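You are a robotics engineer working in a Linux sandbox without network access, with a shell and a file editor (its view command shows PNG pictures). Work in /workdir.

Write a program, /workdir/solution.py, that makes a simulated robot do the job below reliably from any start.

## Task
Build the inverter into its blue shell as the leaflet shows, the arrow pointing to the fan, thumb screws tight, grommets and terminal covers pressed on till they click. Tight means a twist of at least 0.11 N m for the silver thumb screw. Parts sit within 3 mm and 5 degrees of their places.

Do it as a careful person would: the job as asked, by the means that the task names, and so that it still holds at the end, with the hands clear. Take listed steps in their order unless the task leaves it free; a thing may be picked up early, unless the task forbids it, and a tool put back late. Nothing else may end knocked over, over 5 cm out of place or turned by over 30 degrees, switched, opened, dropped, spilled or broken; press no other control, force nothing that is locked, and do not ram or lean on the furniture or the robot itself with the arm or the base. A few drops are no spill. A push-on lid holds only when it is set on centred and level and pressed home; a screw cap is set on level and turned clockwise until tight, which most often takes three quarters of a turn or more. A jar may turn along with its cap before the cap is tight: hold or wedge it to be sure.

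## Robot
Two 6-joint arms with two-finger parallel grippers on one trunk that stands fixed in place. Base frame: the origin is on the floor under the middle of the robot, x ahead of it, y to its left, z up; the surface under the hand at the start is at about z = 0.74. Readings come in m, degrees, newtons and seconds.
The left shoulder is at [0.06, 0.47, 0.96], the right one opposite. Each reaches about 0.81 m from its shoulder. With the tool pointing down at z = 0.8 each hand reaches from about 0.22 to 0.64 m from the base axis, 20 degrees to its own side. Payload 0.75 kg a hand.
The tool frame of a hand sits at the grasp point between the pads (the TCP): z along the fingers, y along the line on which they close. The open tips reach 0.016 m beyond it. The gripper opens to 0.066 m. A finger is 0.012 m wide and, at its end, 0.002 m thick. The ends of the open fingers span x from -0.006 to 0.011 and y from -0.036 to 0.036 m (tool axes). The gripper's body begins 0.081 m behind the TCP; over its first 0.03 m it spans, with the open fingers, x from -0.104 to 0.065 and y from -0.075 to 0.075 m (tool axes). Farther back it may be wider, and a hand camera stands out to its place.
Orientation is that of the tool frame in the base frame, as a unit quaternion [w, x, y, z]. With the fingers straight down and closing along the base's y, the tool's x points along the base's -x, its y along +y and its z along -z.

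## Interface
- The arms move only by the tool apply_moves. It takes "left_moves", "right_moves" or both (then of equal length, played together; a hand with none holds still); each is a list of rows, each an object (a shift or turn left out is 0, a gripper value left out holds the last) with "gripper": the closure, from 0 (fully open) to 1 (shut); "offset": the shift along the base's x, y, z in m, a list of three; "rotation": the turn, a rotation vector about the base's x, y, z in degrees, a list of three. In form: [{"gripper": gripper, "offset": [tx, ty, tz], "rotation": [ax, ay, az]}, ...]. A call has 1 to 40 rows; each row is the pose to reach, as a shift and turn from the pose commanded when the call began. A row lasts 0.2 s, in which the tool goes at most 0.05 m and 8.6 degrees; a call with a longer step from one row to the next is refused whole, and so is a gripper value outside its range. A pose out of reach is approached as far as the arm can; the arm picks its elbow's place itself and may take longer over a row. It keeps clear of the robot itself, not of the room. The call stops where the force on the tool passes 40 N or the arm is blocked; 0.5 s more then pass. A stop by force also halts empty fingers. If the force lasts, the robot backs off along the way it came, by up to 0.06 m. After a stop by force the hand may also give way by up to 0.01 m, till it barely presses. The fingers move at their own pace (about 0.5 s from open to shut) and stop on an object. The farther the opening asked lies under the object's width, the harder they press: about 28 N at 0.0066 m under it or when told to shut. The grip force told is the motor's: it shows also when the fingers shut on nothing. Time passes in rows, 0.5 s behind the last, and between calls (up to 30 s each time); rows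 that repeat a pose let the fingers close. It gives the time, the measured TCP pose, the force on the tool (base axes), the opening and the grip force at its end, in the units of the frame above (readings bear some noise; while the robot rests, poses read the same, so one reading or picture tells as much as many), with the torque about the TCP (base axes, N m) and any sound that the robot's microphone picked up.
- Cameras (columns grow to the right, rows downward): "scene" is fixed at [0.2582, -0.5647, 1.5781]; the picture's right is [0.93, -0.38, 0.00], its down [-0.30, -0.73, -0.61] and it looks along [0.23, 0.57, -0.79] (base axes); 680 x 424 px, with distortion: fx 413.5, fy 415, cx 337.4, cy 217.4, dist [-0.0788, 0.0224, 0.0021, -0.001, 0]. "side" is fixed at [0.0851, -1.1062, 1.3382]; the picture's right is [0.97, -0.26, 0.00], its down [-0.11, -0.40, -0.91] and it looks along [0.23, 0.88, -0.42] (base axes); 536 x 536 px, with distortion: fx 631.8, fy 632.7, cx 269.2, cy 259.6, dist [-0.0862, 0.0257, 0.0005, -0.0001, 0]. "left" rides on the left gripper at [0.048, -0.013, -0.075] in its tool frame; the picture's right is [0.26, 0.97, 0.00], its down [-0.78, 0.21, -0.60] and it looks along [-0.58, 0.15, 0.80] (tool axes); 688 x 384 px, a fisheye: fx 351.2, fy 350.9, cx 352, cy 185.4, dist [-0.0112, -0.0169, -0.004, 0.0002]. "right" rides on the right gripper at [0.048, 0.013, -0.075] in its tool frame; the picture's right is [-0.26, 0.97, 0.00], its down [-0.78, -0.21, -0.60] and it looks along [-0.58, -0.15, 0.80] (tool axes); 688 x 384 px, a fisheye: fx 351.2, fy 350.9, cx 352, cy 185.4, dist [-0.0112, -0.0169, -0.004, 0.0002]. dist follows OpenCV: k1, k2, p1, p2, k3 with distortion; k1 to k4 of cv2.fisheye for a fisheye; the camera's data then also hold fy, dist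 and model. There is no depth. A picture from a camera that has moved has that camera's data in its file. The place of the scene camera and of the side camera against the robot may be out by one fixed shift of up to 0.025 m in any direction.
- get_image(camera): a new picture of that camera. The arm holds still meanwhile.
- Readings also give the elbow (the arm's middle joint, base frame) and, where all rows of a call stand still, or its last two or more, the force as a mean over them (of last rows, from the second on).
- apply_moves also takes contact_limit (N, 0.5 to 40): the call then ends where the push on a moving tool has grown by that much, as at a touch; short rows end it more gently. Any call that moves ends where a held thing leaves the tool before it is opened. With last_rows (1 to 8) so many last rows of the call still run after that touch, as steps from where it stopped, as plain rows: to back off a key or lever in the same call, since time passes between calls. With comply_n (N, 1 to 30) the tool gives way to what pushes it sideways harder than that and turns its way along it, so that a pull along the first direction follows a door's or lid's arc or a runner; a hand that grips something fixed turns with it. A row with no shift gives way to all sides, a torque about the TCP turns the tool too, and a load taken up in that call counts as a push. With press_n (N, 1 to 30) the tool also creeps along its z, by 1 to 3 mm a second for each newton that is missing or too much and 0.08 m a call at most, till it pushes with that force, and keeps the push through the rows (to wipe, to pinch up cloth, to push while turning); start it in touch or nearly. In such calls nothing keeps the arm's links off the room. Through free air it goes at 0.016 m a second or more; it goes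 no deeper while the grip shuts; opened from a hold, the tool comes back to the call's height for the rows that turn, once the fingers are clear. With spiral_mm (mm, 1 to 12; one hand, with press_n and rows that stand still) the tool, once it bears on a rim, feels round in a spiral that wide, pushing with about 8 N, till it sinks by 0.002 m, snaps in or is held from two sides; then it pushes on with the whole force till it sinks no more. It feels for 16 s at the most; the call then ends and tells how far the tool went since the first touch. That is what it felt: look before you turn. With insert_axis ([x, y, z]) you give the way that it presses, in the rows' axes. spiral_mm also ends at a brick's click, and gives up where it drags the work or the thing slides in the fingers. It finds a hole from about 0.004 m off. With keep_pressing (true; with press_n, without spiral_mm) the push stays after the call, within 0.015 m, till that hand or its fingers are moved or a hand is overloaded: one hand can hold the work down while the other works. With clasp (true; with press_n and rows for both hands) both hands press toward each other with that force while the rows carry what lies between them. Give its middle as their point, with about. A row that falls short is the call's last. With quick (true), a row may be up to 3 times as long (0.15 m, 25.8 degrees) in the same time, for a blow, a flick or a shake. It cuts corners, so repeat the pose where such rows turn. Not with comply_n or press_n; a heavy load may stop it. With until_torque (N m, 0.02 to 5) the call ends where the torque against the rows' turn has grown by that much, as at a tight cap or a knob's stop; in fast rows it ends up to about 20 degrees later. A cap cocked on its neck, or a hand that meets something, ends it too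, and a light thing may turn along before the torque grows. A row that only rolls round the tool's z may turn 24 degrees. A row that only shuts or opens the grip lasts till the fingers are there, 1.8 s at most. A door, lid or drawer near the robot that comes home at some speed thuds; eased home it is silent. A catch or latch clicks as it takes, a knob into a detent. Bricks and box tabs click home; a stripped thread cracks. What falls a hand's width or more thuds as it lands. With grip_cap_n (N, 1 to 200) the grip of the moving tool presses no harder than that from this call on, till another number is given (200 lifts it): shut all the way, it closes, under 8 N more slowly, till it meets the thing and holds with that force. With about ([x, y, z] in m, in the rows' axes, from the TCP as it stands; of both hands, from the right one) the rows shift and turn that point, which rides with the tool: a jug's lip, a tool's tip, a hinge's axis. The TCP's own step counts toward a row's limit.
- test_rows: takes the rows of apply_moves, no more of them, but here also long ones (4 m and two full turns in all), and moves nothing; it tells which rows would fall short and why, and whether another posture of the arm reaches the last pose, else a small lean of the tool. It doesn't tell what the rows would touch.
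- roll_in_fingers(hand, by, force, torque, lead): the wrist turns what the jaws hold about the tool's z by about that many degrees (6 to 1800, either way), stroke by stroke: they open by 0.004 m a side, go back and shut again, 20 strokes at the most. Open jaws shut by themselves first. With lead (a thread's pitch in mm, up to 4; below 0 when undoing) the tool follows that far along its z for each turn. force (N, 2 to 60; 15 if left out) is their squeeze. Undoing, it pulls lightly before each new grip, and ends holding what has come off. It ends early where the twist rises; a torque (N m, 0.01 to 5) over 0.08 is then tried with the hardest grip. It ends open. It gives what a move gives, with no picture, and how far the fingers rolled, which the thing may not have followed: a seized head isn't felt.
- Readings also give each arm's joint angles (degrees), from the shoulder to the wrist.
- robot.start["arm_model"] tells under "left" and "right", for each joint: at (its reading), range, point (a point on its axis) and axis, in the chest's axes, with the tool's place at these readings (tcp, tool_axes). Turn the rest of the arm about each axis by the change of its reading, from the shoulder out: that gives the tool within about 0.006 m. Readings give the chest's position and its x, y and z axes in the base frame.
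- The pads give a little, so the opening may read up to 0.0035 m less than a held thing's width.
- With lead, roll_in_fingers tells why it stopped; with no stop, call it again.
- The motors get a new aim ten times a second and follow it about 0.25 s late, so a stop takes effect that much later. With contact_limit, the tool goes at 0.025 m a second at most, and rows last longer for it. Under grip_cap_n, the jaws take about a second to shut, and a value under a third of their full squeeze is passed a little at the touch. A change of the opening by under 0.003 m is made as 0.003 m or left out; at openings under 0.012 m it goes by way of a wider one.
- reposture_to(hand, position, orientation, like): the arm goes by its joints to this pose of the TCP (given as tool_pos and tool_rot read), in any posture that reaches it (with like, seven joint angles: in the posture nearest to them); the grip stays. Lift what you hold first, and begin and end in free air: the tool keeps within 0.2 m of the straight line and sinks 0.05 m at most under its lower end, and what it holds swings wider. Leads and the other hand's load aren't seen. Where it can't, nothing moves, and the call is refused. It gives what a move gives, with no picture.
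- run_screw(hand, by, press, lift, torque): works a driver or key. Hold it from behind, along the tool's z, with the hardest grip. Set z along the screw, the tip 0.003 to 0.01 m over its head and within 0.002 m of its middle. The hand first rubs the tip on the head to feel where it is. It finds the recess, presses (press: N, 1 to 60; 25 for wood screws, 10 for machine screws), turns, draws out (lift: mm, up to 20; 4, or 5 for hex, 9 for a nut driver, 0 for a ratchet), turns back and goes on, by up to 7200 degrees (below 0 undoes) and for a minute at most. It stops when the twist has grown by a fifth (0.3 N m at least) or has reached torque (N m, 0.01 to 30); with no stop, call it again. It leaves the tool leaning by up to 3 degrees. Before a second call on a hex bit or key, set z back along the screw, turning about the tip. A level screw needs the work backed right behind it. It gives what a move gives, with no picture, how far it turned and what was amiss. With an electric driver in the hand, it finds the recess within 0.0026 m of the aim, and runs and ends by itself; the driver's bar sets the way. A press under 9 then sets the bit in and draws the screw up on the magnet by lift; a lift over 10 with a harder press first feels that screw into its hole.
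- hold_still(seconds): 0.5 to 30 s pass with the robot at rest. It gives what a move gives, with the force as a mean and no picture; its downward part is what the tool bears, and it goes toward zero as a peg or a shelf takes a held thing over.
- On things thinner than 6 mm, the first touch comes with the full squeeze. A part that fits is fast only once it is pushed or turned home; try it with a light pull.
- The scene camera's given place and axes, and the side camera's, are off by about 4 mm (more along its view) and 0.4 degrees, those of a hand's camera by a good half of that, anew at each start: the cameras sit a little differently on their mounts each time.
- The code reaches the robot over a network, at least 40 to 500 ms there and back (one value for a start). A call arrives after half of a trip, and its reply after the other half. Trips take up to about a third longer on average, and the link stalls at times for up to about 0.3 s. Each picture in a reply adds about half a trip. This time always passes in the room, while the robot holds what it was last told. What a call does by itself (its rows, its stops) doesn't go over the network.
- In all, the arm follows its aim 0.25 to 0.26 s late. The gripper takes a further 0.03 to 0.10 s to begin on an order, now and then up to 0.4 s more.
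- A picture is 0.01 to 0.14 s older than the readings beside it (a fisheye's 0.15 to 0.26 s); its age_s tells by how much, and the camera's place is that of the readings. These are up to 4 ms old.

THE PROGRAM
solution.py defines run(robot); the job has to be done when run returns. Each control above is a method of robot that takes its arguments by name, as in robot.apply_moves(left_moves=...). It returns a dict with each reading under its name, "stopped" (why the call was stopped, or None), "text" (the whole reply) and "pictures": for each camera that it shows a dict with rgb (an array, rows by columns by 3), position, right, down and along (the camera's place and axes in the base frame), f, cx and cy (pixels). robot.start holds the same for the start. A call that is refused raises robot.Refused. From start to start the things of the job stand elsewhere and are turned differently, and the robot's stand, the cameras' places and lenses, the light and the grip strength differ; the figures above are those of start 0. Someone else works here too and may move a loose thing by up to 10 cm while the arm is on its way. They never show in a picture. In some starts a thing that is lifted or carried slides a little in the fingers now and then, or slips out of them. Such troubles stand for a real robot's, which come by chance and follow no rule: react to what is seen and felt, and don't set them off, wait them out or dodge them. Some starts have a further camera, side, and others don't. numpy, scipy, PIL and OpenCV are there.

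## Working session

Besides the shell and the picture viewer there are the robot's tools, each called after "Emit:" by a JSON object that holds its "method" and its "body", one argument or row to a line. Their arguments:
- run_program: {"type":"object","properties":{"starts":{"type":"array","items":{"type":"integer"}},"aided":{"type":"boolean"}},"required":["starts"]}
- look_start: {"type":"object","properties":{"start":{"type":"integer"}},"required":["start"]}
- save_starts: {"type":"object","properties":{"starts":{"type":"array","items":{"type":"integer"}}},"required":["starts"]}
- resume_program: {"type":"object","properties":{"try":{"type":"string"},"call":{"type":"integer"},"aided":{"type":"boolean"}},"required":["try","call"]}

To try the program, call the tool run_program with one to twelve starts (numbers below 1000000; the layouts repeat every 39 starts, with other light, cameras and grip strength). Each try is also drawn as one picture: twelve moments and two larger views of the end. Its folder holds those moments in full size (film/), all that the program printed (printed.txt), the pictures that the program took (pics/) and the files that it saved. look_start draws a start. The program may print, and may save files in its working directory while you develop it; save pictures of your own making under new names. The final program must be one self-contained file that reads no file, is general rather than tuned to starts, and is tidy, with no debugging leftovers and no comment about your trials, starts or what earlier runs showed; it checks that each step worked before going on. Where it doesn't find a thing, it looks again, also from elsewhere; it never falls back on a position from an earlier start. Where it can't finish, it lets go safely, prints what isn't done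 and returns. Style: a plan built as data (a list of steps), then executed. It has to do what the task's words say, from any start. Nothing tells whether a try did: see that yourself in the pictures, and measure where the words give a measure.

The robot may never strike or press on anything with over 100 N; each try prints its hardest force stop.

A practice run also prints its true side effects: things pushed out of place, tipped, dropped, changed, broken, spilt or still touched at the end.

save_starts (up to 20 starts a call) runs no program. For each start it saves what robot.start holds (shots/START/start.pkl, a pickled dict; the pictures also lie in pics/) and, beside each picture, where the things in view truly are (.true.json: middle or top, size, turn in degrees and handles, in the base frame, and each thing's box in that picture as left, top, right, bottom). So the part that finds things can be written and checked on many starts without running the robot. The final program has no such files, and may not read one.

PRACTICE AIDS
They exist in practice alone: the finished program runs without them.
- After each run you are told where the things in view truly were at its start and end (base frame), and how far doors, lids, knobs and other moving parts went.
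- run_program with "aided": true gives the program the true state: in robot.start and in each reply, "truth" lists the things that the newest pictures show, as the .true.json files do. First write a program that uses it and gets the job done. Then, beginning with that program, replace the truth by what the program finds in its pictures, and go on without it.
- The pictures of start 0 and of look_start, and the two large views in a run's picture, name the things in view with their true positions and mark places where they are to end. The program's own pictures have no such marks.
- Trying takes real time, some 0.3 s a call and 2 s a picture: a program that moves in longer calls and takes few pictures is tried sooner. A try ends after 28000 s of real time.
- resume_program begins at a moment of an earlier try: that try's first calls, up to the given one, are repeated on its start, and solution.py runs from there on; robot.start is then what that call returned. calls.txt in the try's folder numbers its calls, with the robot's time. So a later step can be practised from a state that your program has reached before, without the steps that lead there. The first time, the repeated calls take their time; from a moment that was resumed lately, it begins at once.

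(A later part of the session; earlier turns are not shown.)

View /workdir/v/see.png

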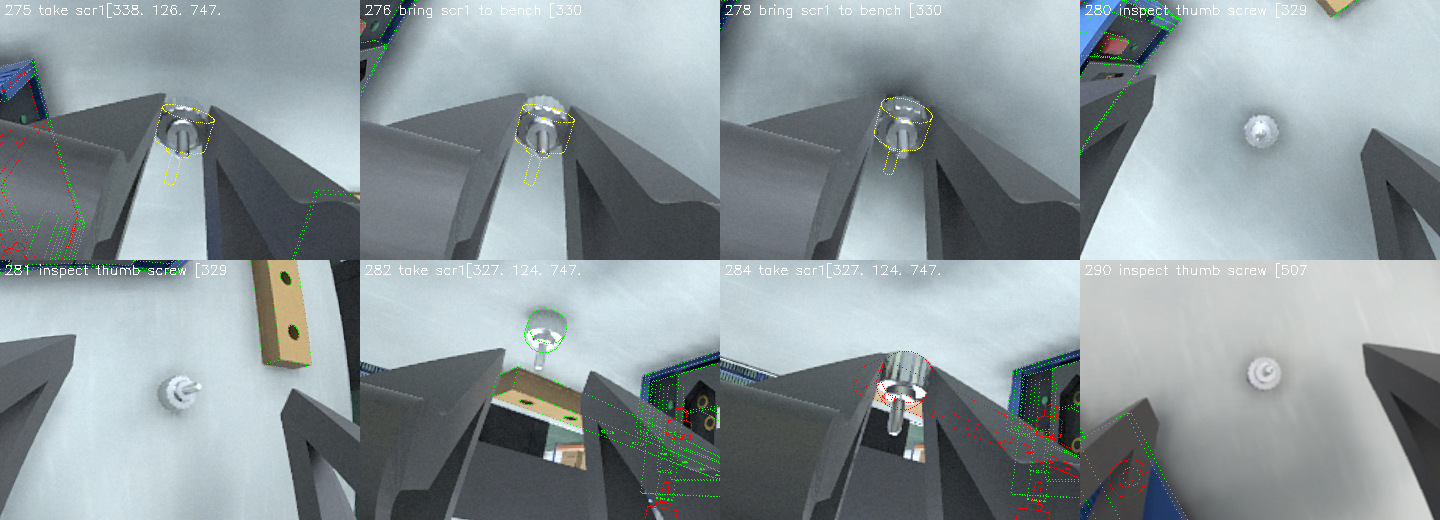

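```bash
cd /workdir && cat src/e_parts.py && cat src/k_survey.py
```

```text
# ---------------------------------------------------------------- the hand (tool frame, mm)

FINGER_TRAVEL = 66.0


def finger(side, gap, drawn=True):
    corners = [(9, 0, 16), (-0.9, 0, 16), (9, 1.8, 16), (-0.9, 1.8, 16),
               (20, 4.9, -40), (-19.7, 4.9, -40), (21.6, 21, -40), (-5, 21, -40)]
    return Solid([(x, side * (gap / 2 + y), z) for x, y, z in corners], "black", crease=179, drawn=drawn)


def knuckle(side, gap):
    y = side * (gap / 2 + np.array([6.0, 25.0]))
    root = [(x, side * (gap / 2 + b), z) for x, b, z in
            [(20, 4.9, -38), (-19.5, 4.7, -38), (21.6, 20.6, -38), (-5, 21, -38),
             (23, 6, -55), (-26, 6, -55), (23, 27, -55), (-8, 27, -55),
             (24, 7, -81), (-26, 8, -81), (24, 33, -81), (-8, 33, -81)]]
    return [Solid(root, "black", drawn=False),
            lathe((23, 0, -54), [(y[0], 8.5), (y[1], 9.8)], "black", axis=1, sides=12, drawn=False)]


@cache
def fingers(gap):
    """The two fingers at an opening in mm."""
    return Shape([finger(1, gap), finger(-1, gap)] + knuckle(1, gap) + knuckle(-1, gap), 1.0)


HAND_BODY = Shape([box((-35, 35), (-80, 80), (-115, -76), "black"), box((25, 70), (-30, 30), (-105, -65), "black"),
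                   box((-110, -30), (-30, 30), (-145, -88), "black"), box((-48, 48), (-45, 45), (-245, -115), "black")], 5.0)
HAND_BULK = np.array([(-0.11, 0, -0.116, 1), (0.05, 0, -0.085, 1), (0, 0.06, -0.095, 1), (0, -0.06, -0.095, 1), (0, 0, -0.22, 1)]).T
DECK = Shape([box((-100, 189), (-700, 700), (768, 830), "black")]
             + [lathe((60, y, 0), [(830, 110), (905, 110), (1000, 70)], "black", sides=8) for y in (470, -470)], 10.0)


# ---------------------------------------------------------------- the parts (own frames, mm)

CORNERS = list(itertools.product((1, -1), repeat=2))


def lower_shell():
    """Origin under the middle; the arrow lies on the flange at -y and points to -x."""
    solids = [box((-118, 118), (-46, 46), (0, 2), "blue"), box((-48.1, 8.3), (-68.1, -51.8), (8.5, 8.6), "yellow")]
    for a in (1, -1):
        solids += [box((-118, 118), (a * 43, a * 46), (0, 29.6), "blue"), box((-95, 95), (a * 46, a * 72), (0, 8.5), "blue"),
                   box((-85, 85), (a * 36.2, a * 43), (0, 4.9), "blue"), box((a * 85, a * 87.7), (-43, 43), (0, 10.1), "blue")]
    for a, b in CORNERS:
        solids += [lathe((a * 101, b * 37.5, 0), [(2, 4.27), (58.8, 4.27)], "any", sides=12),
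                   lathe((a * 101, b * 37.5, 0), [(58.8, 4.27), (59, 4.27)], "brass", sides=12),
                   lathe((a * 101, b * 37.5, 0), [(59, 2.0), (59.1, 2.0)], "any", sides=12),
                   lathe((a * 70, b * 61, 0), [(8.5, 4.0), (8.6, 4.0)], "any", sides=12),
                   box((a * 115.5, a * 118), (b * 39.9, b * 43), (0, 29.6), "blue"),
                   box((a * 107.7, a * 110.3), (b * 39.9, b * 43), (0, 29.6), "blue")]
    return Shape(solids, 2.0)


def upper_shell():
    solids = [box((-118, 118), (-46, 46), (28.9, 30.9), "blue")]
    solids += [box((-118, 118), (a * 43, a * 46), (0, 28.9), "blue") for a in (1, -1)]
    solids += [box((-73, 73), (y - 0.8, y + 0.8), (30.9, 42), "blue") for y in (-20, -12, -4, 4, 12, 20)]
    solids += [lathe((a * 101, b * 37.5, 0), [(30.9, 2.6), (31, 2.6)], "any", sides=12) for a, b in CORNERS]
    return Shape(solids, 2.0)


def fan_end():
    """Origin in the middle of the plate's lower edge; +y is inward, the red terminal at +x."""
    solids = [box((-42.5, 42.5), (-1, 1), (0, 55), "black"), box((-19.4, 19.4), (1, 14.4), (5, 42.3), "black"),
              lathe((0, 0, 22), [(-2.2, 18), (-1, 18)], "any", axis=1, sides=12, drawn=False)]
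    for x, paint in ((27.1, "red"), (-27.1, "black")):
        solids += [lathe((x, 0, 42), [(-1, 7.1), (-22.5, 6.8), (-24, 5.3)], paint, axis=1, sides=16, crease=60),
                   lathe((x, 0, 42), [(1, 4.3), (8.8, 4.3)], "brass", axis=1, sides=8, crease=60)]
    return Shape(solids, 1.5)


def outlet_end():
    """Origin in the middle of the plate's lower edge; +y is inward."""
    return Shape([box((-42.5, 42.5), (-1, 1), (0, 55), "black"), box((-33.1, 20.1), (-5.5, -1), (2.7, 49.1), "black"),
                  box((-30.8, -9.4), (1, 18.6), (5.3, 45.9), "black"), box((-3.7, 17.6), (1, 18.6), (5.3, 45.9), "black"),
                  box((22.6, 30), (-4.4, -1), (28.5, 45.4), "red"), box((22.1, 30.5), (1, 5.9), (28.5, 45.4), "black")], 1.5)


def circuit_board():
    """Origin on the bench under the middle; the heat sink is at -x, +y."""
    solids = [box((-84, 84), (-41.1, 41.1), (1.5, 3.1), "green"), box((-54.9, 10.9), (18.85, 40.8), (27.3, 47.5), "white"),
              box((-54.9, 10.9), (18.85, 22), (3.1, 27.3), "white", drawn=False),
              box((-44.4, -0.7), (-10.3, 4), (47.1, 47.4), "yellow"), box((-44.1, -1), (-10.3, 4), (3.1, 47.1), "black", drawn=False),
              box((-44.4, -44.1), (-10.3, 4), (7, 47.4), "yellow"), box((-1, -0.7), (-10.3, 4), (7, 47.4), "yellow"),
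              box((-35.4, -9.7), (-17.3, 12), (10, 39.4), "any", drawn=False), box((16, 74), (-41, -36), (3.1, 22), "any", drawn=False),
              lathe((74.5, -15.7, 21.9), [(-7.4, 14.2), (-3.4, 18.2), (3.4, 18.2), (7.4, 14.2)], "copper", axis=0, sides=14, crease=90),
              box((55.7, 78.9), (5, 13.8), (3.1, 23.4), "red")]
    for x, y, radius, top in ((4, -31.1, 7, 38.3), (-66.3, -17.5, 5.7, 29.5), (-66.3, -0.2, 5.7, 29.5)):
        solids += [lathe((x, y, 0), [(3.1, radius + 0.6), (top - 0.1, radius + 0.6)], "black", sides=12, drawn=False),
                   lathe((x, y, 0), [(top - 0.1, radius), (top, radius)], "white", sides=12)]
    return Shape(solids, 2.0)


def liner():
    return Shape([box((-83.5, 83.5), (-34, 34), (0, 1), "pale")]
                 + [box((-83.5, 83.5), (a * 33.2, a * 34), (1, 4), "pale") for a in (1, -1)], 2.0)


def pad():
    return Shape([box((-30, 30), (-10, 10), (-1.5, 1.5), "pink")], 1.5)


def grommet():
    """Origin in the middle of the head, the peg along -z. So it is with the screw and the covers."""
    return Shape([lathe((0, 0, 0), [(-4.3, 7.5), (4.3, 7.5)], "black"), lathe((0, 0, 0), [(-12.7, 3.6), (-4.3, 3.6)], "black", sides=12),
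                  lathe((0, 0, 0), [(4.3, 3.05), (4.5, 3.05)], "brass", sides=16)], 1.0)


def screw():
    return Shape([lathe((0, 0, 0), [(-4.5, 7.4), (4.5, 7.4)], "silver"), lathe((0, 0, 0), [(-7.5, 3.5), (-4.5, 3.5)], "silver", sides=12),
                  lathe((0, 0, 0), [(-17.5, 1.5), (-7.5, 1.5)], "silver", sides=12)], 0.7)


def cover(paint):
    return Shape([lathe((0, 0, 0), [(-9.5, 9.4), (9.5, 9.4)], paint)], 1.0)


# ---------------------------------------------------------------- what else is on the bench

def strip():
    """The wooden strip along x, with four small holes and four large ones."""
    return Shape([box((-136, 136), (-13, 13), (0, 14), "wood")]
                 + [lathe((x, 0, 0), [(14, r), (14.1, r)], "any", sides=12) for x, r in STRIP_HOLES], 3.0)


STRIP_HOLES = [(x, 4.5 if x > 0 else 2.5) for x in range(-119, 120, 34)]


def rack():
    """The rack in which the two ends stand, along x, at y = 37.5 and -37.5."""
    return Shape([box((-48, 48), (-67, 67), (0, 3), "wood")]
                 + [box((a * 40.5, a * 46), (b * 32.5, b * 42.5), (3, 16), "wood") for a, b in CORNERS], 3.0)


def stand():
    """The stand of the liner (at y = -35) and the pad (at y = 50)."""
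    return Shape([box((-50, 50), (-70, 70), (0, 3), "wood"), box((-44, 44), (-55, -15), (3, 15), "wood", drawn=False)]
                 + [box((a * 12, a * 20), (44, 56), (3, 16), "wood") for a in (1, -1)], 3.0)


def leaflet():
    """The room that the leaflet takes up. Origin in the middle of its foot; it leans back towards +x."""
    return Shape([Solid([(x, y, z) for x, z in ((-10, 0), (140, 270), (200, 0)) for y in (-232, 232)], "any")], 8.0)


# ---------------------------------------------------------------- how things may rest and be held

Rest = namedtuple("Rest", "T lying turns rise lean")  # turns: yaws worth trying; rise, lean: doubt in mm, degrees
Grasp = namedtuple("Grasp", "T width opening cost weight", defaults=[0])  # T: the tool's pose on the part; width (0: unknown), opening in mm
PINCH = np.array([4, 0, 16]) * MM  # the middle of the fingertips' ends, in the tool frame
TILTS = (0, 15, -15, 30, -30)


@dataclass(eq=False)
class Kind:
    """A sort of thing. It is put down in its first rest; a match counts from the score `sure`, a fit from the cover `least`.

    It looks the same from `sides` sides about its z, and with `faces` = 2 also upside down.
    `marks` (some places, their half width, their paint) tell one end from the other where the outline does not.
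    `face` is all that can be trusted of a shiny thing seen end on, whose sides mirror what is round it.
    `fallen` are further rests, into which it gets only once it has been handled.
    """
    name: str
    shape: Shape
    rests: list
    sure: float
    grasps: list = ()
    count: int = 1
    sides: int = 1
    faces: int = 1
    marks: tuple = None
    pokes: list = ()
    least: float = 0.4
    face: Face = None
    fallen: tuple = ()

    @property
    def small(self):
        return self.shape.radius < 0.02

    @property
    def rise(self):
        """How far it is lifted straight up before it may go another way."""
        return 0.014 if self.small else 0.028

    @cached_property
    def rough_grasps(self):
        """Grasps across a round thing that lies on its side, in any direction. They are only good for putting it elsewhere."""
        grasps = []
        for angle, aside in itertools.product(range(0, 360, 15), (0, 3, -3)):
            closing, across = turn(Z, angle)[:3, :2].T
            centre = 0 if abs(closing[1]) < 0.75 else -self.shape.middle[2] / MM
            grasps += pinches(centre * Y + aside * across, (closing,), 0, 5, (0, 25, -25, 42, -42, 48, -48, 55, -55),
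                              self.shape.radius * 1.7 / MM + abs(centre) + 2, abs(aside) / 6, True)
        return [g._replace(T=turn(X, -90) @ g.T) for g in grasps]

    def alike(self, T, lying=False):
        """The poses in which it looks as it does in T. A round thing that lies is held by its level diameter only."""
        return np.vstack([spins(T @ turn(X, 180 * k), 2 if lying and self.small else self.sides) for k in range(self.faces)])


def resting(tip, height, turns, rise=0.3, lean=0.15):
    return Rest(shift(z=height * MM) @ turn(X, tip), 30 < tip < 150, turns, rise, lean)


def pinches(point, closings, width, depth, tilts=TILTS, spare=12, cost=0.0, shallow=False):
    """Grasps of a spot `width` mm across, at tilts about the closing line, the fingertips `depth` mm past the spot.

    With `shallow`, no corner of a tilted fingertip goes deeper than that.
    """
    grasps = []
    for y, tilt in itertools.product(closings, tilts):
        past = (depth - 5 * abs(np.sin(np.radians(tilt)))) / np.cos(np.radians(tilt)) if shallow else depth
        T = pose(np.array(point) * MM, np.c_[np.cross(y, -Z), y, -Z]) @ turn(Y, tilt) @ pose(past * MM * Z - PINCH)
        grasps.append(Grasp(T, width, min(width + spare, FINGER_TRAVEL), cost))
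    return grasps


def lifting(weight, grasps):
    """Grasps that have to bear a weight (kg) which counts."""
    return [g._replace(weight=weight) for g in grasps]


def pokes(top, tilts):
    """Poses in which the shut fingertips bear on the middle of a round part's end, `top` mm up its z."""
    ways = [turn(X, 180) @ turn(axis, tilt) for tilt in tilts for axis in (X, Y) if (axis is Y or 0 < tilt <= 60)]
    return [Grasp(shift(z=top * MM) @ R @ pose(np.sign(R[2, :3].round(3)) * (5, 1.8, 0) * MM - PINCH), 0, 0, 0) for R in ways]


def plate_pinches(y, width, height):
    return [g for tilt in range(-40, 41, 10) for g in pinches((0, y, height), (Y, -Y), width, 0, (tilt,), 14, (tilt / 40) ** 4)]


def side_pinches(point, width, depth, tilts):
    """Grasps along an end's x, by which it can be stood up after a fall. With a tilt above zero, the hand is on the outer side."""
    return [g for way in (1, -1) for g in pinches(point, (way * X,), width, depth, way * np.array(tilts), cost=8)]


def wall_pinches(x, y, cost):
    return pinches((x, y, 29.6), (Y, -Y), 3, 17, cost=cost)


EDGE_PINCHES = [g._replace(T=turn(X, -90 * way) @ g.T) for way in (1, -1)  # on an end that lies flat
                for g in pinches((0, -27.5 * way, 0), (Y, -Y), 55, 4.5, (0, 22, -22, 40, -40), cost=1, shallow=True)]
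TWIRL = Grasp(turn(X, 180) @ shift(-0.0013, 0, -0.0108), 14.8, 28, 0)  # a thumb screw from above, on the axis of the wrist
LOWER = Kind("lower shell", lower_shell(), [resting(0, 0, 44)], 0.35,
             lifting(0.27, wall_pinches(0, 44.5, 0) + wall_pinches(0, -44.5, 0) + wall_pinches(-27, -44.5, 0.3) + wall_pinches(36, 44.5, 0.5)),
             marks=([(-20, -60, 8.6)], 14, "yellow"))
UPPER = Kind("upper shell", upper_shell(), [resting(0, 0, 44)], 0.35,
             lifting(0.1, [g for tilt in TILTS for g in pinches((0, 0, 42), (Y,), 41.6, 8, (tilt,), 14, (min(tilt, 0) / 25) ** 2)]), sides=2)
BOARD = Kind("circuit board", circuit_board(), [resting(0, 0, 36)], 0.1,
             lifting(0.2, pinches((-22.5, -3.2, 47.4), (X, -X), 43.7, 17)), least=0.25)
LINER = Kind("liner", liner(), [resting(0, 0, 36, 6, 0.5), resting(0, 16, 36, 6, 0.5)], 0.4,
             [g for x in (0, -30, 30) for tilt in (0, 15, -15)
              for g in pinches((x, 33.6, 4), (Y, -Y), 0.8, 3.5, (tilt,), 11, abs(x) / 60 + abs(tilt) / 10, True)], sides=2,
             pokes=[g for x in (0, -25, 25) for g in pinches((x, 0, 0), (X, -X, Y, -Y), 0, 0, spare=0, cost=abs(x) / 25, shallow=True)])
PAD = Kind("thermal pad", pad(),
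           [resting(0, 1.5, 24, 0.3, 0.5), resting(0, 1.5, 24, 3, 6), resting(0, 17.5, 24, 2, 3),
            resting(45, 11, 24, 3, 12), resting(80, 13, 24, 3, 12)], 0.25,
           pinches((0, 0, 1.5), (Y,), 20, 3.4, shallow=True)
           + pinches((0, 0, 0), (X,), 60, 1.2, TILTS + (45, -45), cost=1.0, shallow=True)
           + pinches((0, 0, 0), (X,), 60, 2, (60, -60, 75, -75, 90, -90), cost=2.0), sides=2, faces=2)
FAN = Kind("fan end", fan_end(), [resting(0, 3, 24, 1, 2)], 0.35,
           plate_pinches(6.1, 16.6, 30) + EDGE_PINCHES + side_pinches((0, 8.5, 15), 38.8, 0, (-38, -60, -85))
           + [g for x in (27.1, -27.1) for g in side_pinches((x, -13, 42), 13.9, 4, (37, 45, 53))], least=0.3,
           fallen=(resting(-20.5, 0.4, 24, 0.5, 2), resting(-90, 14.4, 24, 0.5, 1), resting(58, 0.9, 24, 0.5, 2)))
OUTLET = Kind("outlet end", outlet_end(), [resting(0, 3, 24, 1, 2)], 0.3,
              plate_pinches(6.55, 24.1, 32) + EDGE_PINCHES + side_pinches((-6.6, 12, 18), 48.4, 0, (-38, -44))
              + side_pinches((-6.5, -5.2, 14), 53.2, 0, (40, 50)), least=0.3,
              fallen=(resting(-16.8, 0.3, 24, 0.5, 2), resting(-90, 18.6, 24, 0.5, 1), resting(90, 5.5, 24, 0.5, 1)))
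GROMMET = Kind("grommet", grommet(), [resting(0, 12.7, 1, 2.5, 1), resting(90, 7.5, 16, 1, 5)], 0.3,
               pinches((0, 0, 0), (X,), 15, 3, TILTS + (45, -45, 60, -60, 80, -80, 110, -110, 135, -135), 10), count=4, sides=24,
               pokes=pokes(4.3, (0, 20, -20, 35, -35)), fallen=(resting(180, 4.3, 1), resting(62, 8.6, 16, 0.7, 3)))
SCREW = Kind("thumb screw", screw(), [resting(90, 7.4, 24, 0.3, 1), resting(0, 21, 1, 0.7, 4), resting(90, 21.4, 24, 0.5, 5)], 0.42,
             pinches((0, 0, 0), (X,), 13.6, 3, (20, 35, -35, 45, -45, 55, -55, 70, -70, 90, -90, 110, -110, 125, -125, 140, -140), 11.2)
             + pinches((0, 0, 0), (X,), 13.6, 3, (0,), 11.2, cost=0.8),
             count=4, sides=24, least=0.3, face=Face(7.15, 4.5))
RED_COVER, BLACK_COVER = (Kind(paint + " cover", cover(paint), [resting(0, 9.5, 1), resting(90, 9.4, 12)], 0.4,
                               pinches((0, 0, 1), (X,), 18.8, 3, (0, 20, -20, 35, -35, 45, -45, 50, -50, 55, -55, 80, -80)), sides=24,
                               pokes=pokes(9.5, (20, -20, 40, -40, 60, -60)), face=Face(9.3, 9.5))
                          for paint in ("red", "black"))
STRIP = Kind("strip", strip(), [resting(0, 0, 72)], 0.3, marks=([(x, 0, 14) for x, _ in STRIP_HOLES[:4]], 5, "wood"))
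RACK = Kind("rack", rack(), [resting(0, 0, 36)], 0.1)
STAND = Kind("stand", stand(), [resting(0, 0, 36)], 0.1)


# ---------------------------------------------------------------- looking over the bench

TOUR = [(0.28, 0.46), (0.28, 0.26), (0.28, 0.06), (0.47, 0.06), (0.47, 0.26), (0.47, 0.46), (0.65, 0.4), (0.65, 0.22), (0.63, 0.04)]
HOLDERS = {RACK: FAN, STAND: LINER}
WHOLE_BENCH = (0.48, 0.0), (0.31, 0.58)
FARTHEST = 0.78  # from a shoulder, at which anything could be taken


def calibrate(cell):
    """Find how each camera sits on its hand, and park the arms."""
    for arm in cell.arms:
        seen = arm.sight_fingers(cell.robot.start["pictures"][arm.side])
        arm.swing_to(PARKED)
        if not (seen or arm.sight_fingers(arm.picture())):
            raise Trouble("the %s camera does not show its fingers" % arm.side)


def tour(cell):
    """Pictures of the whole bench, from each hand over its own half."""
    views = []
    for arm, (x, y) in itertools.product(cell.arms, TOUR):
        with suppress(Blind):
            views.append(cell.look_at((x, -y * arm.chain.sense, TABLE), 0.25, arms=[arm]))
    return views


def revisit(cell, views, things):
    """Measure things in earlier pictures, which also tells better where those were taken from."""
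    present = [arm.reply for arm in cell.arms]
    for view in views:
        view.arm.read(view.reply)
        cell.measure_in(view, things)
    for arm, reply in zip(cell.arms, present):
        arm.read(reply)
    for view in views:
        view.T = view.arm.chain.forward(view.q + view.arm.joints.offset) @ view.arm.camera.T


def supports(cell, kind):
    """The large things on which a kind of thing would show if it had fallen there."""
    paint = kind.shape.paints[0]
    return [t for t in cell.things if not (t.lost or t.kind.small or paint in t.shape.paints)
            and (paint != "silver" or t.shape.paints[0] in ("blue", "wood")) or not t.watched]


def known(cell, kind, atop=False):
    """What is not to be mistaken for a kind of thing: all that has been found, but for what it may lie on, and what is round the bench."""
    holder = STRIP if kind.small else {LINER: STAND, PAD: STAND, FAN: RACK, OUTLET: RACK}.get(kind)
    beyond = [(shape, shift(x=-0.014) @ T) for shape, T in cell.bounds[:1] if kind not in (LOWER, UPPER)]
    return cell.scenery(supports(cell, kind) if atop else cell.all(holder))[:-1] + beyond + cell.decoys


def oriented(views, thing, T):
    """A pose or its reverse, whichever the pictures show the thing's marks for; if they do not, as it was facing before."""
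    def marks(T):
        places, half, paint = thing.kind.marks
        return sum(Chart(p, half * MM, MM).share(views, paint).mean() for p in apply(T, np.array(places) * MM)) + 0.02 * T[:3, 0] @ thing.facing

    return max(spins(T, 2), key=marks) if thing.kind.marks else T


def likeliest(views, shape, rests, spot, hidden, level):
    """The match for a thing whose paint does not tell how it lies. Of each rest's match and its reverse, the edges tell the true one."""
    def cover(one):
        spread = carried(pose(R=one.T[:3, :3].T), doubt([2.5, 2.5, one.rest.rise], [one.rest.lean, one.rest.lean, 6]))
        return sum(fit_shape(view, shape, one.T, spread, (20, 14, 10, 6, 4, 2, 2)).cover for view in views) + one.score / 2

    found = list(filter(None, (match(views, shape, [rest], spot, hidden, level) for rest in rests)))
    reverses = [one._replace(T=pose(one.T[:3, 3], turn(Z, 180)[:3, :3] @ one.T[:3, :3])) for one in found if one.rest.lying]
    return max(found + reverses, key=cover, default=None)


def inspect(cell, thing, kind, spot, level):
    """Look closely whether a lost thing lies at a spot, and how; from another side too if one picture leaves doubt."""
    views, rests, strip = [], [*kind.rests, *kind.fallen * bool(thing.haunts)], cell.one(STRIP)
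    vague = thing.kind is PAD or len(rests) > len(kind.rests)
    if thing.kind is SCREW and strip.shape.depth(apply(inv(strip.pose), [np.r_[spot[:2], TABLE + 0.007]]))[0] < 0:
        rests, level = SCREW.rests[1:], 0
    if thing.kind is PAD:  # with nothing to lean on, it lies flat
        alone = min(shape.depth(apply(inv(T), [np.r_[spot[:2], TABLE]]))[0] for shape, T in cell.scenery()) > 0.035
        rests = rests[:1] if alone and not cell.one(STAND).lost else rests[1:]
    with suppress(Blind):
        while len(views) < 2:
            views.append(cell.look_at(spot, 0.14 + 0.8 * kind.shape.radius, unlike=views[0] if views else None))
            found = (likeliest if vague else match)(views, kind.shape, rests, spot, known(cell, thing.kind, level > 0), level)
            if found and found.rest.lying and kind.fallen and not vague:
                rests, vague = [*rests, *kind.fallen], True
            if found is None or found.score < kind.sure or vague and len(views) == 1:
                continue
            thing.lie(oriented(views, thing, found.T), found.rest, 2, 10)
            if level or thing.haunts and not kind.small and thing.kind is not LOWER:
                thing.loosen(thing.leeway([0, 0, 4], [5, 5, 0]))
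            cell.measure_in(views[-1], cell.riders(thing), [thing])
            doubtful = len(views) == 1 and found.score < 0.65
            taken = any(t.kind.small and t is not thing and norm(t.middle - thing.middle) < 0.008 for t in cell.things)
            if not taken and max([fit.cover for fit in views[-1].fits.values()], default=0) > kind.least + (0.3 if doubtful else 0.1):
                return
            thing.lose()
            thing.haunts.pop()


def find(cell, views, kind, centre, half):
    """Look for the lost things of a kind in an area of some pictures, then on top of other things. Tells whether all have been found."""
    lost = [t for t in cell.all(kind) if t.lost]
    whole = replace(kind, shape=joined(cell.riders(lost[0])), rests=kind.rests[:1] if kind is SCREW else kind.rests)
    for atop in (False, True):
        below = [(t.shape, t.pose) for t in supports(cell, kind) if atop]
        for found in search(views, whole, centre, half, known(cell, kind, atop), len(lost), below) if lost else ():
            if lost and found.score > kind.sure / 2 and min(norm((found.T[:3, 3] - arm.chain.shoulder)[:2]) for arm in cell.arms) < FARTHEST:
                inspect(cell, lost[0], whole, apply(found.T, kind.shape.middle), found.level)
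                lost = [t for t in lost if t.lost]
    return not lost


def seek(cell, thing):
    """Find a lost thing again: near where it last was, or else anywhere on the bench. Tells whether it was found."""
    views = []
    for spot in [np.r_[haunt[:2], TABLE] for haunt in thing.haunts[:-3:-1]]:
        for k in range(2):
            with suppress(Blind):
                views.append(cell.look_at(spot, 0.26, unlike=views[-1] if k and views else None))
                if find(cell, views, thing.kind, spot, 0.13):
                    return True
    views += tour(cell)
    if cell.decoys and find(cell, views, thing.kind, *WHOLE_BENCH):
        return True
    cell.decoys.clear()
    return find(cell, views, thing.kind, *WHOLE_BENCH)


def make_out(cell, views, thing):
    """Find a large thing in some pictures; a holder, under what it holds. The red terminal tells the fan end from the other one."""
    def worth(found):
        red = Chart(apply(found.T, (0.0271, -0.013, 0.047)), 0.005, MM).share(views, "red").mean() if thing.kind is FAN else 0
        return -found.gain * max(found.score, 0) * (0.2 + red)

    held = [t.middle for t in cell.all(HOLDERS.get(thing.kind))]
    for found in sorted(search(views, thing.kind, *((held[0], 0.08) if held else WHOLE_BENCH), known(cell, thing.kind)), key=worth)[:1]:
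        if found.score > thing.kind.sure:
            T = min(spins(found.T, 2), key=lambda T: apply(inv(T), held[0])[1]) if held else oriented(views, thing, found.T)
            thing.lie(T, found.rest, 10, 5)


def survey(cell):
    """Find all things: the large ones, by which the cameras are placed, then the small ones."""
    views = tour(cell)
    for kinds in ((LOWER, UPPER, LINER), (BOARD, FAN, OUTLET, RACK, STAND, STRIP)):
        cell.bounds = find_bounds(views)
        things = [cell.add(kind) for kind in kinds]
        for thing in filter(lambda thing: thing.lost, things * 2):
            make_out(cell, views, thing)
        revisit(cell, views, things)
        for thing in things:
            if not (thing.lost or thing.kind in HOLDERS or any(thing in view.fits for view in views)):
                thing.lose()
    for thing in filter(lambda thing: thing.lost, cell.things):
        with suppress(Trouble):
            if thing.kind in HOLDERS:
                make_out(cell, views, thing)
            elif not find(cell, views, thing.kind, *WHOLE_BENCH):
                seek(cell, thing)
    for kind in (PAD, RED_COVER, BLACK_COVER, GROMMET, SCREW):
        for _ in range(kind.count):
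            cell.add(kind)
        for _ in range(3):
            with suppress(Trouble):
                for thing in [t for t in cell.things if t.lost and t.haunts and t.kind not in HOLDERS]:
                    seek(cell, thing)
                find(cell, views, kind, *WHOLE_BENCH)
                break
```

```bash
cd /workdir && cat src/j_find.py && cat t13.py && head -50 /tmp/a0.txt /tmp/a1.txt
```

```text
# ---------------------------------------------------------------- finding things in pictures

Match = namedtuple("Match", "score gain T rest level")  # level: how high over the bench the thing's support is
TELLING = ("yellow", "red", "copper", "brass")
BENCH_WIDTH = 1025  # mm; another table stands at its right


def by_height(scenery):
    """The corners of each solid of some scenery, the lowest first."""
    return sorted((apply(T, solid.corners) for shape, T in scenery for solid in shape.solids), key=lambda corners: corners[:, 2].max())


class Chart:
    """A grid on a level of the base frame, onto which pictures are laid as if seen from above.

    `ground` is how high over the bench the support of what is looked for lies.
    """

    def __init__(self, centre, half, step, ground=0.0):
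        self.step, self.level, self.ground = step, centre[2], ground
        x, y = (c + step * np.arange(-round(h / step), round(h / step) + 1) for c, h in zip(centre, np.ones(2) * half))
        self.points = np.stack([*np.meshgrid(x, y, indexing="ij"), np.full((len(x), len(y)), centre[2])], -1).astype(np.float32)

    def cells(self, points):
        return (points[..., :2] - self.points[0, 0, :2]) / self.step

    def lay(self, view, hidden=(), rim=3 * MM):
        """Where the grid falls in a picture, and what each cell is worth: less from afar, nothing where a `hidden` shape covers or shades it."""
        eye, uv, tops = view.T[:3, 3], view.project(self.points), np.full(self.points.shape[:2], -1, np.float32)
        height = eye[2] - self.level
        for corners in by_height(hidden):
            rays = np.vstack([corners, corners * (1, 1, 0) + TABLE * Z]) - eye
            self.fill(tops, eye - rays * height / np.minimum(rays[:, 2:], -0.03), corners[:, 2].max() - TABLE)
        free = cv2.dilate(tops, np.ones((2 * round(rim / self.step) + 1,) * 2)) < self.ground - MM
        return uv, np.float32(view.sample(view.clear, uv) * free * (height ** 2 / ((self.points - eye) ** 2).sum(axis=-1)) ** 2)

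    def fill(self, image, points, value):
        cv2.fillConvexPoly(image, cv2.convexHull(self.cells(points)[:, ::-1].round().astype(np.int32)), value)

    def drape(self, scenery):
        """Raise the grid by the height of the scenery, where that is broad enough to bear a part."""
        heights, broad = np.zeros(self.points.shape[:2], np.float32), np.ones((1 + 2 * round(4 * MM / self.step),) * 2)
        for corners in by_height(scenery):
            self.fill(heights, corners, corners[:, 2].max() - TABLE)
        self.ground = cv2.morphologyEx(cv2.morphologyEx(heights, cv2.MORPH_CLOSE, broad), cv2.MORPH_OPEN, broad)
        self.points[..., 2] += self.ground

    def blur(self, image, width):
        return cv2.GaussianBlur(image, (0, 0), width / self.step)

    def share(self, views, paint, hidden=()):
        """How much of each cell has a paint, over all pictures."""
        total = weight = np.float32(0)
        for view in views:
            uv, worth = self.lay(view, hidden)
            if worth.max() > 0.05:
                total, weight = total + worth * view.sample(view.shows(paint), uv) / 255, weight + worth
        return total / (weight + 0.05) + np.zeros(self.points.shape[:2], np.float32)

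    def peaks(self, image, apart, count):
        """The places of the highest values."""
        image, found = image.copy(), []
        for _ in range(count):
            i, j = np.unravel_index(image.argmax(), image.shape)
            if image[i, j] > 0.05:
                found.append(self.points[i, j].astype(float))
                cv2.circle(image, (int(j), int(i)), round(apart / self.step), 0, -1)
        return found


def evidence(view, paint, uv):
    """For (1) or against (-1) a paint at some pixels. Bare bench speaks against it most."""
    like, bench = (view.sample(view.shows(p), uv) / np.float32(255) for p in (paint, "bench"))
    return like - (1 - like) * (0.25 + 0.75 * bench)


def match(views, shape, rests, at, hidden=(), level=0.0):
    """The resting pose near a point in which a shape best explains the best few pictures, or None."""
    step = float(np.clip(shape.radius / 18, 0.8 * MM, 5 * MM))
    margin = round((0.45 * shape.radius + 4 * MM) / step)
    chart = Chart(at, 1.25 * shape.radius + margin * step, step, level)
    inner = (slice(margin, -margin),) * 2
    laid = [(view, *chart.lay(view, hidden, 0)) for view in views if norm(view.T[:3, 3] - at) < 0.45]
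    laid = [(view.T[:3, 3], worth, {p: worth * evidence(view, p, uv) for p in set(shape.paints) - {"", "any"}})
            for view, uv, worth in sorted(laid, key=lambda one: -one[2][inner].sum())[:3]]
    points, best = chart.points[inner], None
    for rest in rests if laid else ():
        for T in spins(np.eye(4), rest.turns):
            T = shift(at[0], at[1], TABLE + level) @ T @ rest.T
            T[:2, 3] += at[:2] - apply(T, shape.middle)[:2]
            gain, most = 0, 0
            for eye, worth, votes in laid:
                solid = shape.cast(apply(inv(T), eye), unit(points.reshape(-1, 3) - eye) @ T[:3, :3])[1]
                paints = shape.paints[solid].reshape(points.shape[:2])
                stencils = {p: np.float32(paints == p) * (3 if p in TELLING and p != shape.paints[0] else 1) for p in votes}
                own = sum(cv2.matchTemplate(votes[p], stencils[p], cv2.TM_CCORR) for p in votes)
                gain = gain + (own + 3 * cv2.dilate(own, np.ones((2 * round(1.6 * MM / step) + 1,) * 2))) / 4
                most = most + cv2.matchTemplate(worth + np.float32(0.05), sum(stencils.values()), cv2.TM_CCORR)
            i, j = np.unravel_index(gain.argmax(), gain.shape)
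            if best is None or gain[i, j] * step ** 2 > best.gain:
                best = Match(gain[i, j] / most[i, j], gain[i, j] * step ** 2, shift((i - margin) * step, (j - margin) * step) @ T, rest, level)
    return best


def without_lines(image, length):
    """An image less the straight streaks in it that are at least so many cells long."""
    streaks, half = 0, length // 2
    for angle in np.radians(np.arange(0, 180, 12)):
        end = np.round(half * np.array([np.cos(angle), np.sin(angle)])).astype(int)
        line = cv2.line(np.zeros((2 * half + 1,) * 2, np.uint8), (half - end).tolist(), (half + end).tolist(), 1)
        streaks = np.maximum(streaks, cv2.morphologyEx(image, cv2.MORPH_OPEN, line))
    return image - streaks


def search(views, kind, centre, half, hidden=(), count=1, supports=()):
    """The best matches for a kind of thing within an area, on the bench or else on top of `supports`; the best first."""
    size, height, found = kind.shape.radius, TABLE + apply(kind.rests[0].T, kind.shape.middle)[2], []
    chart = Chart(np.r_[centre[:2], height], half, np.clip(size / 8, 1.5 * MM, 6 * MM))
    chart.drape(supports)
    share = chart.blur(chart.share(views, kind.shape.paints[0], hidden) * (chart.ground > 0 if supports else 1), size / 8)
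    if kind.small:
        share = without_lines(share, round(3.5 * size / chart.step))
    share = chart.blur(cv2.morphologyEx(share, cv2.MORPH_OPEN, np.ones((1 + round(7 * MM / chart.step),) * 2)), size / 3)
    crowded = kind in (FAN, OUTLET)
    spots = chart.peaks(share, (0.5 if crowded else 1.2) * size, count + 1 + 3 * (crowded or size < 0.04))
    matches = [match(views, kind.shape, kind.rests, spot, hidden, round(spot[2] - height, 4)) for spot in spots]
    for one in sorted(filter(None, matches), key=lambda m: -m.gain * max(m.score, 0)):
        if all(norm((one.T - other.T)[:2, 3]) > 0.9 * size for other in found):
            found.append(one)
    return found


def largest_patch(mask):
    count, labels, stats, _ = cv2.connectedComponentsWithStats(np.uint8(mask))
    return labels == 1 + stats[1:, cv2.CC_STAT_AREA].argmax() if count > 1 else None


def find_bounds(views):
    """Where the bench ends, as a flat shape of what lies round it, and where the leaflet stands; each with its pose."""
    chart = Chart((0.52, 0, TABLE), (0.38, 0.75), 4 * MM)
    top = largest_patch(cv2.morphologyEx(np.uint8(chart.share(views, "bench") > 0.5), cv2.MORPH_OPEN, np.ones((4, 4))))
    if top is None:
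        raise Trouble("the bench is not to be seen")
    x, y = (np.where(top, chart.points[..., k], np.nan) / MM for k in (0, 1))
    near = np.percentile(np.nanmin(x[:, top.any(axis=0)], axis=0), 25)
    rows = y[top.any(axis=1)][3:90]
    left = np.median(np.nanmax(rows, axis=1))
    right = max(np.percentile(np.nanmin(rows, axis=1), 8), left - BENCH_WIDTH)
    bounds = [(Shape([box(*sides, (-1, 0), "any") for sides in (
        ((0, near), (-900, 900)), ((0, 1000), (-900, right)), ((0, 1000), (left, 900)))], 20.0), shift(z=TABLE))]
    paper = (chart.share(views, "paper", bounds) > 0.4) & (chart.points[..., 0] > near * MM + 0.3)
    paper = largest_patch(cv2.morphologyEx(np.uint8(paper), cv2.MORPH_CLOSE, np.ones((5, 5))))
    if paper is not None and paper.sum() > 100:
        corners = cv2.approxPolyDP(cv2.convexHull(chart.points[paper][:, :2].copy()), 0.012, True)[:, 0]
        sides = [(a, b) for a, b in zip(corners, np.roll(corners, -1, axis=0)) if abs(wrap(heading(b - a) + 90)) < 30]
        for a, b in sorted(sides, key=lambda side: -norm(side[1] - side[0]))[:1]:
            bounds.append((leaflet(), flat(*(a + b) / 2, heading(b - a) + 90)))
    return bounds
from dev import *
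import re
up=resting(180,4.5,1); lying=SCREW.rests[0]
runs=sorted(os.path.basename(p) for p in glob.glob('runs/05[89]_*'))[int(sys.argv[1])::2]
for run in runs:
    L=open(f'runs/{run}/log.txt').read().split('\n')
    for i,l in enumerate(L):
        m=re.search(r'inspect thumb screw \[(.*)\] ([-\d.]+)',l)
        if not m: continue
        j=next((k for k in range(i+1,min(i+10,len(L))) if L[k].startswith('  ->')),None)
        if j is None: continue
        o=[x[1] for x in (re.match(r' o(\d+)',x) for x in L[i+1:j]) if x]
        t=re.search(r'true\[(.*)\] y(\S+) t(\d+)',L[j])
        if not o or not t: continue
        spot=np.array(m[1].split(),float)*MM; tp=np.array(t[1].split(),float)*MM
        if norm((spot-tp)[:2])>.016 or tp[2]>.753: continue
        v=ob(run,int(o[0])); out=[]
        for r in (lying,up):
            f=match([v],SCREW.shape,[r],spot,[],0)
            c=fit_shape(v,SCREW.shape,f.T,carried(pose(R=f.T[:3,:3].T),doubt([2.5,2.5,r.rise],[r.lean,r.lean,6])),(20,14,10,6,4,2,2)).cover
            out+=[f.score,f.gain*1e6,c]
        print(run,o[0],t[3],*np.round(out,2),flush=True)
==> /tmp/a0.txt <==
058_start235 27 90 0.94 186.99 0.78 0.95 175.97 0.56
058_start235 28 90 0.95 185.32 0.88 0.95 176.12 0.57
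058_start235 29 90 0.95 187.8 0.65 0.95 177.96 0.53
058_start235 30 90 0.94 191.31 0.6 0.95 177.19 0.66
058_start235 182 90 0.94 188.42 0.58 0.95 174.88 0.65
058_start235 209 90 0.95 191.91 0.5 0.95 176.79 0.5
058_start235 233 90 0.95 188.81 0.77 0.95 173.9 0.63
058_start235 262 90 0.95 192.48 0.67 0.95 175.77 0.51
058_start239 27 90 0.87 165.55 0.66 0.88 161.4 0.59
058_start239 28 90 0.94 188.83 0.73 0.95 174.35 0.51
058_start239 29 90 0.91 175.98 0.62 0.94 175.47 0.4
058_start239 30 90 0.92 177.62 0.71 0.91 165.82 0.31
058_start239 137 90 0.93 179.3 0.52 0.93 169.98 0.62
058_start239 166 90 0.93 186.24 0.54 0.95 175.78 0.66
058_start244 27 90 0.95 181.97 0.74 0.95 174.2 0.44
058_start244 29 90 0.95 182.96 0.66 0.95 176.8 0.62
058_start244 30 90 0.95 191.15 0.49 0.95 171.43 0.39
058_start244 54 90 0.95 197.52 0.59 0.95 168.84 0.54
058_start244 110 90 0.91 190.61 0.53 0.95 170.93 0.65
058_start244 320 90 0.95 189.99 0.51 0.95 173.27 0.63
058_start251 26 90 0.91 183.65 0.59 0.93 174.2 0.53
058_start251 27 90 0.95 199.85 0.57 0.95 173.02 0.43
058_start251 28 90 0.88 177.02 0.56 0.84 155.46 0.46
058_start251 29 90 0.95 186.9 0.73 0.95 177.74 0.49
058_start251 164 90 0.94 189.65 0.52 0.93 171.7 0.49
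058_start251 179 90 0.48 97.67 0.49 0.44 81.73 0.47
058_start251 497 90 0.95 198.11 0.55 0.95 171.71 0.56
058_start251 524 90 0.89 170.88 0.64 0.9 168.81 0.44
058_start251 532 90 0.95 190.75 0.51 0.95 176.63 0.57
058_start251 559 90 0.92 185.18 0.58 0.95 174.1 0.37
058_start251 562 90 0.89 179.26 0.72 0.93 168.76 0.46
058_start251 576 90 0.95 189.87 0.59 0.95 172.79 0.69
058_start257 27 90 0.94 182.86 0.53 0.95 175.21 0.49
058_start257 28 90 0.95 193.1 0.71 0.95 174.42 0.42
058_start257 29 90 0.95 188.83 0.73 0.95 174.63 0.41
058_start257 30 90 0.95 188.32 0.79 0.95 174.73 0.46
058_start257 72 90 0.94 194.35 0.46 0.95 170.71 0.62
058_start257 223 90 0.93 195.61 0.67 0.95 171.84 0.61
058_start257 250 90 0.93 184.7 0.45 0.95 172.54 0.41
058_start257 277 90 0.92 184.92 0.46 0.95 176.18 0.51
058_start263 28 90 0.95 188.66 0.86 0.95 175.79 0.36
058_start263 29 90 0.94 194.16 0.49 0.95 172.6 0.46
058_start263 30 90 0.95 185.53 0.75 0.95 176.21 0.68
058_start263 31 90 0.92 192.37 0.52 0.95 172.78 0.29
058_start263 263 90 0.9 180.8 0.66 0.87 160.79 0.63
058_start263 287 90 0.94 188.34 0.78 0.95 174.16 0.57
059_start273 27 90 0.95 189.11 0.72 0.95 173.6 0.61
059_start273 28 90 0.95 179.69 0.59 0.95 169.61 0.61
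059_start273 29 90 0.95 189.21 0.56 0.95 173.59 0.75
059_start273 30 90 0.93 173.98 0.76 0.93 170.16 0.54

==> /tmp/a1.txt <==
058_start238 27 90 0.94 186.56 0.62 0.95 174.65 0.55
058_start238 28 90 0.77 145.58 0.79 0.77 142.78 0.41
058_start238 29 90 0.93 172.83 0.73 0.92 155.76 0.59
058_start238 30 90 0.91 178.18 0.69 0.92 170.69 0.41
058_start238 147 90 0.94 189.56 0.51 0.93 174.28 0.62
058_start238 155 90 0.95 183.03 0.53 0.92 169.36 0.55
058_start238 207 90 0.76 152.78 0.59 0.77 140.36 0.48
058_start238 285 90 0.91 181.58 0.68 0.93 175.52 0.57
058_start238 319 90 0.92 189.64 0.6 0.94 166.98 0.55
058_start241 27 90 0.95 187.56 0.8 0.95 177.08 0.44
058_start241 28 90 0.92 177.16 0.49 0.93 170.9 0.62
058_start241 29 90 0.95 197.45 0.44 0.94 170.4 0.46
058_start241 30 90 0.95 187.85 0.5 0.95 176.4 0.59
058_start241 220 90 0.95 195.39 0.63 0.95 169.39 0.5
058_start241 247 90 0.94 194.13 0.59 0.94 169.09 0.51
058_start241 274 90 0.92 178.69 0.77 0.93 171.82 0.55
058_start241 282 90 0.95 190.17 0.74 0.95 173.23 0.69
058_start248 27 90 0.91 187.39 0.53 0.93 167.21 0.68
058_start248 30 90 0.9 174.79 0.7 0.9 166.31 0.56
058_start248 31 90 0.9 189.05 0.47 0.92 165.53 0.56
058_start248 32 90 0.89 173.42 0.68 0.91 167.23 0.49
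058_start248 61 90 0.92 178.64 0.81 0.89 161.96 0.42
058_start248 172 90 0.42 82.51 0.38 0.42 74.85 0.5
058_start248 329 90 0.95 198.9 0.5 0.94 172.3 0.44
058_start248 361 90 0.95 186.55 0.76 0.95 176.38 0.54
058_start254 31 90 0.95 182.0 0.58 0.95 176.93 0.48
058_start254 32 90 0.95 188.72 0.57 0.95 172.35 0.51
058_start254 33 90 0.95 194.97 0.62 0.95 175.76 0.47
058_start254 34 90 0.92 185.21 0.52 0.89 167.7 0.46
058_start254 61 90 0.93 190.65 0.5 0.95 171.81 0.58
058_start254 69 90 0.93 181.9 0.79 0.95 175.06 0.52
058_start254 231 90 0.95 184.03 0.65 0.95 175.62 0.67
058_start254 258 90 0.94 191.5 0.61 0.95 177.48 0.55
058_start254 263 90 0.94 186.67 0.51 0.95 173.42 0.52
058_start254 267 90 0.93 183.1 0.45 0.95 173.48 0.63
058_start254 295 90 0.94 185.12 0.43 0.95 172.7 0.59
058_start254 303 90 0.95 197.56 0.39 0.95 170.42 0.52
058_start259 28 90 0.95 198.96 0.55 0.95 171.8 0.42
058_start259 29 90 0.95 184.31 0.76 0.95 172.97 0.51
058_start259 30 90 0.94 189.3 0.47 0.94 175.85 0.66
058_start259 31 90 0.95 184.91 0.71 0.95 178.61 0.34
058_start259 126 90 0.95 196.18 0.48 0.95 170.91 0.42
058_start259 157 90 0.95 191.17 0.64 0.95 171.29 0.45
058_start259 307 90 0.9 182.48 0.53 0.91 169.21 0.57
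058_start259 310 90 0.95 183.14 0.79 0.95 175.35 0.44
058_start271 29 90 0.95 195.08 0.52 0.95 177.86 0.72
058_start271 30 90 -0.24 -42.47 0.0 -0.24 -41.79 0.24
058_start271 32 90 0.81 155.82 0.51 0.76 141.25 0.46
058_start271 33 90 0.79 158.97 0.68 0.84 157.45 0.6
058_start271 425 90 0.91 176.21 0.74 0.9 165.94 0.44
```

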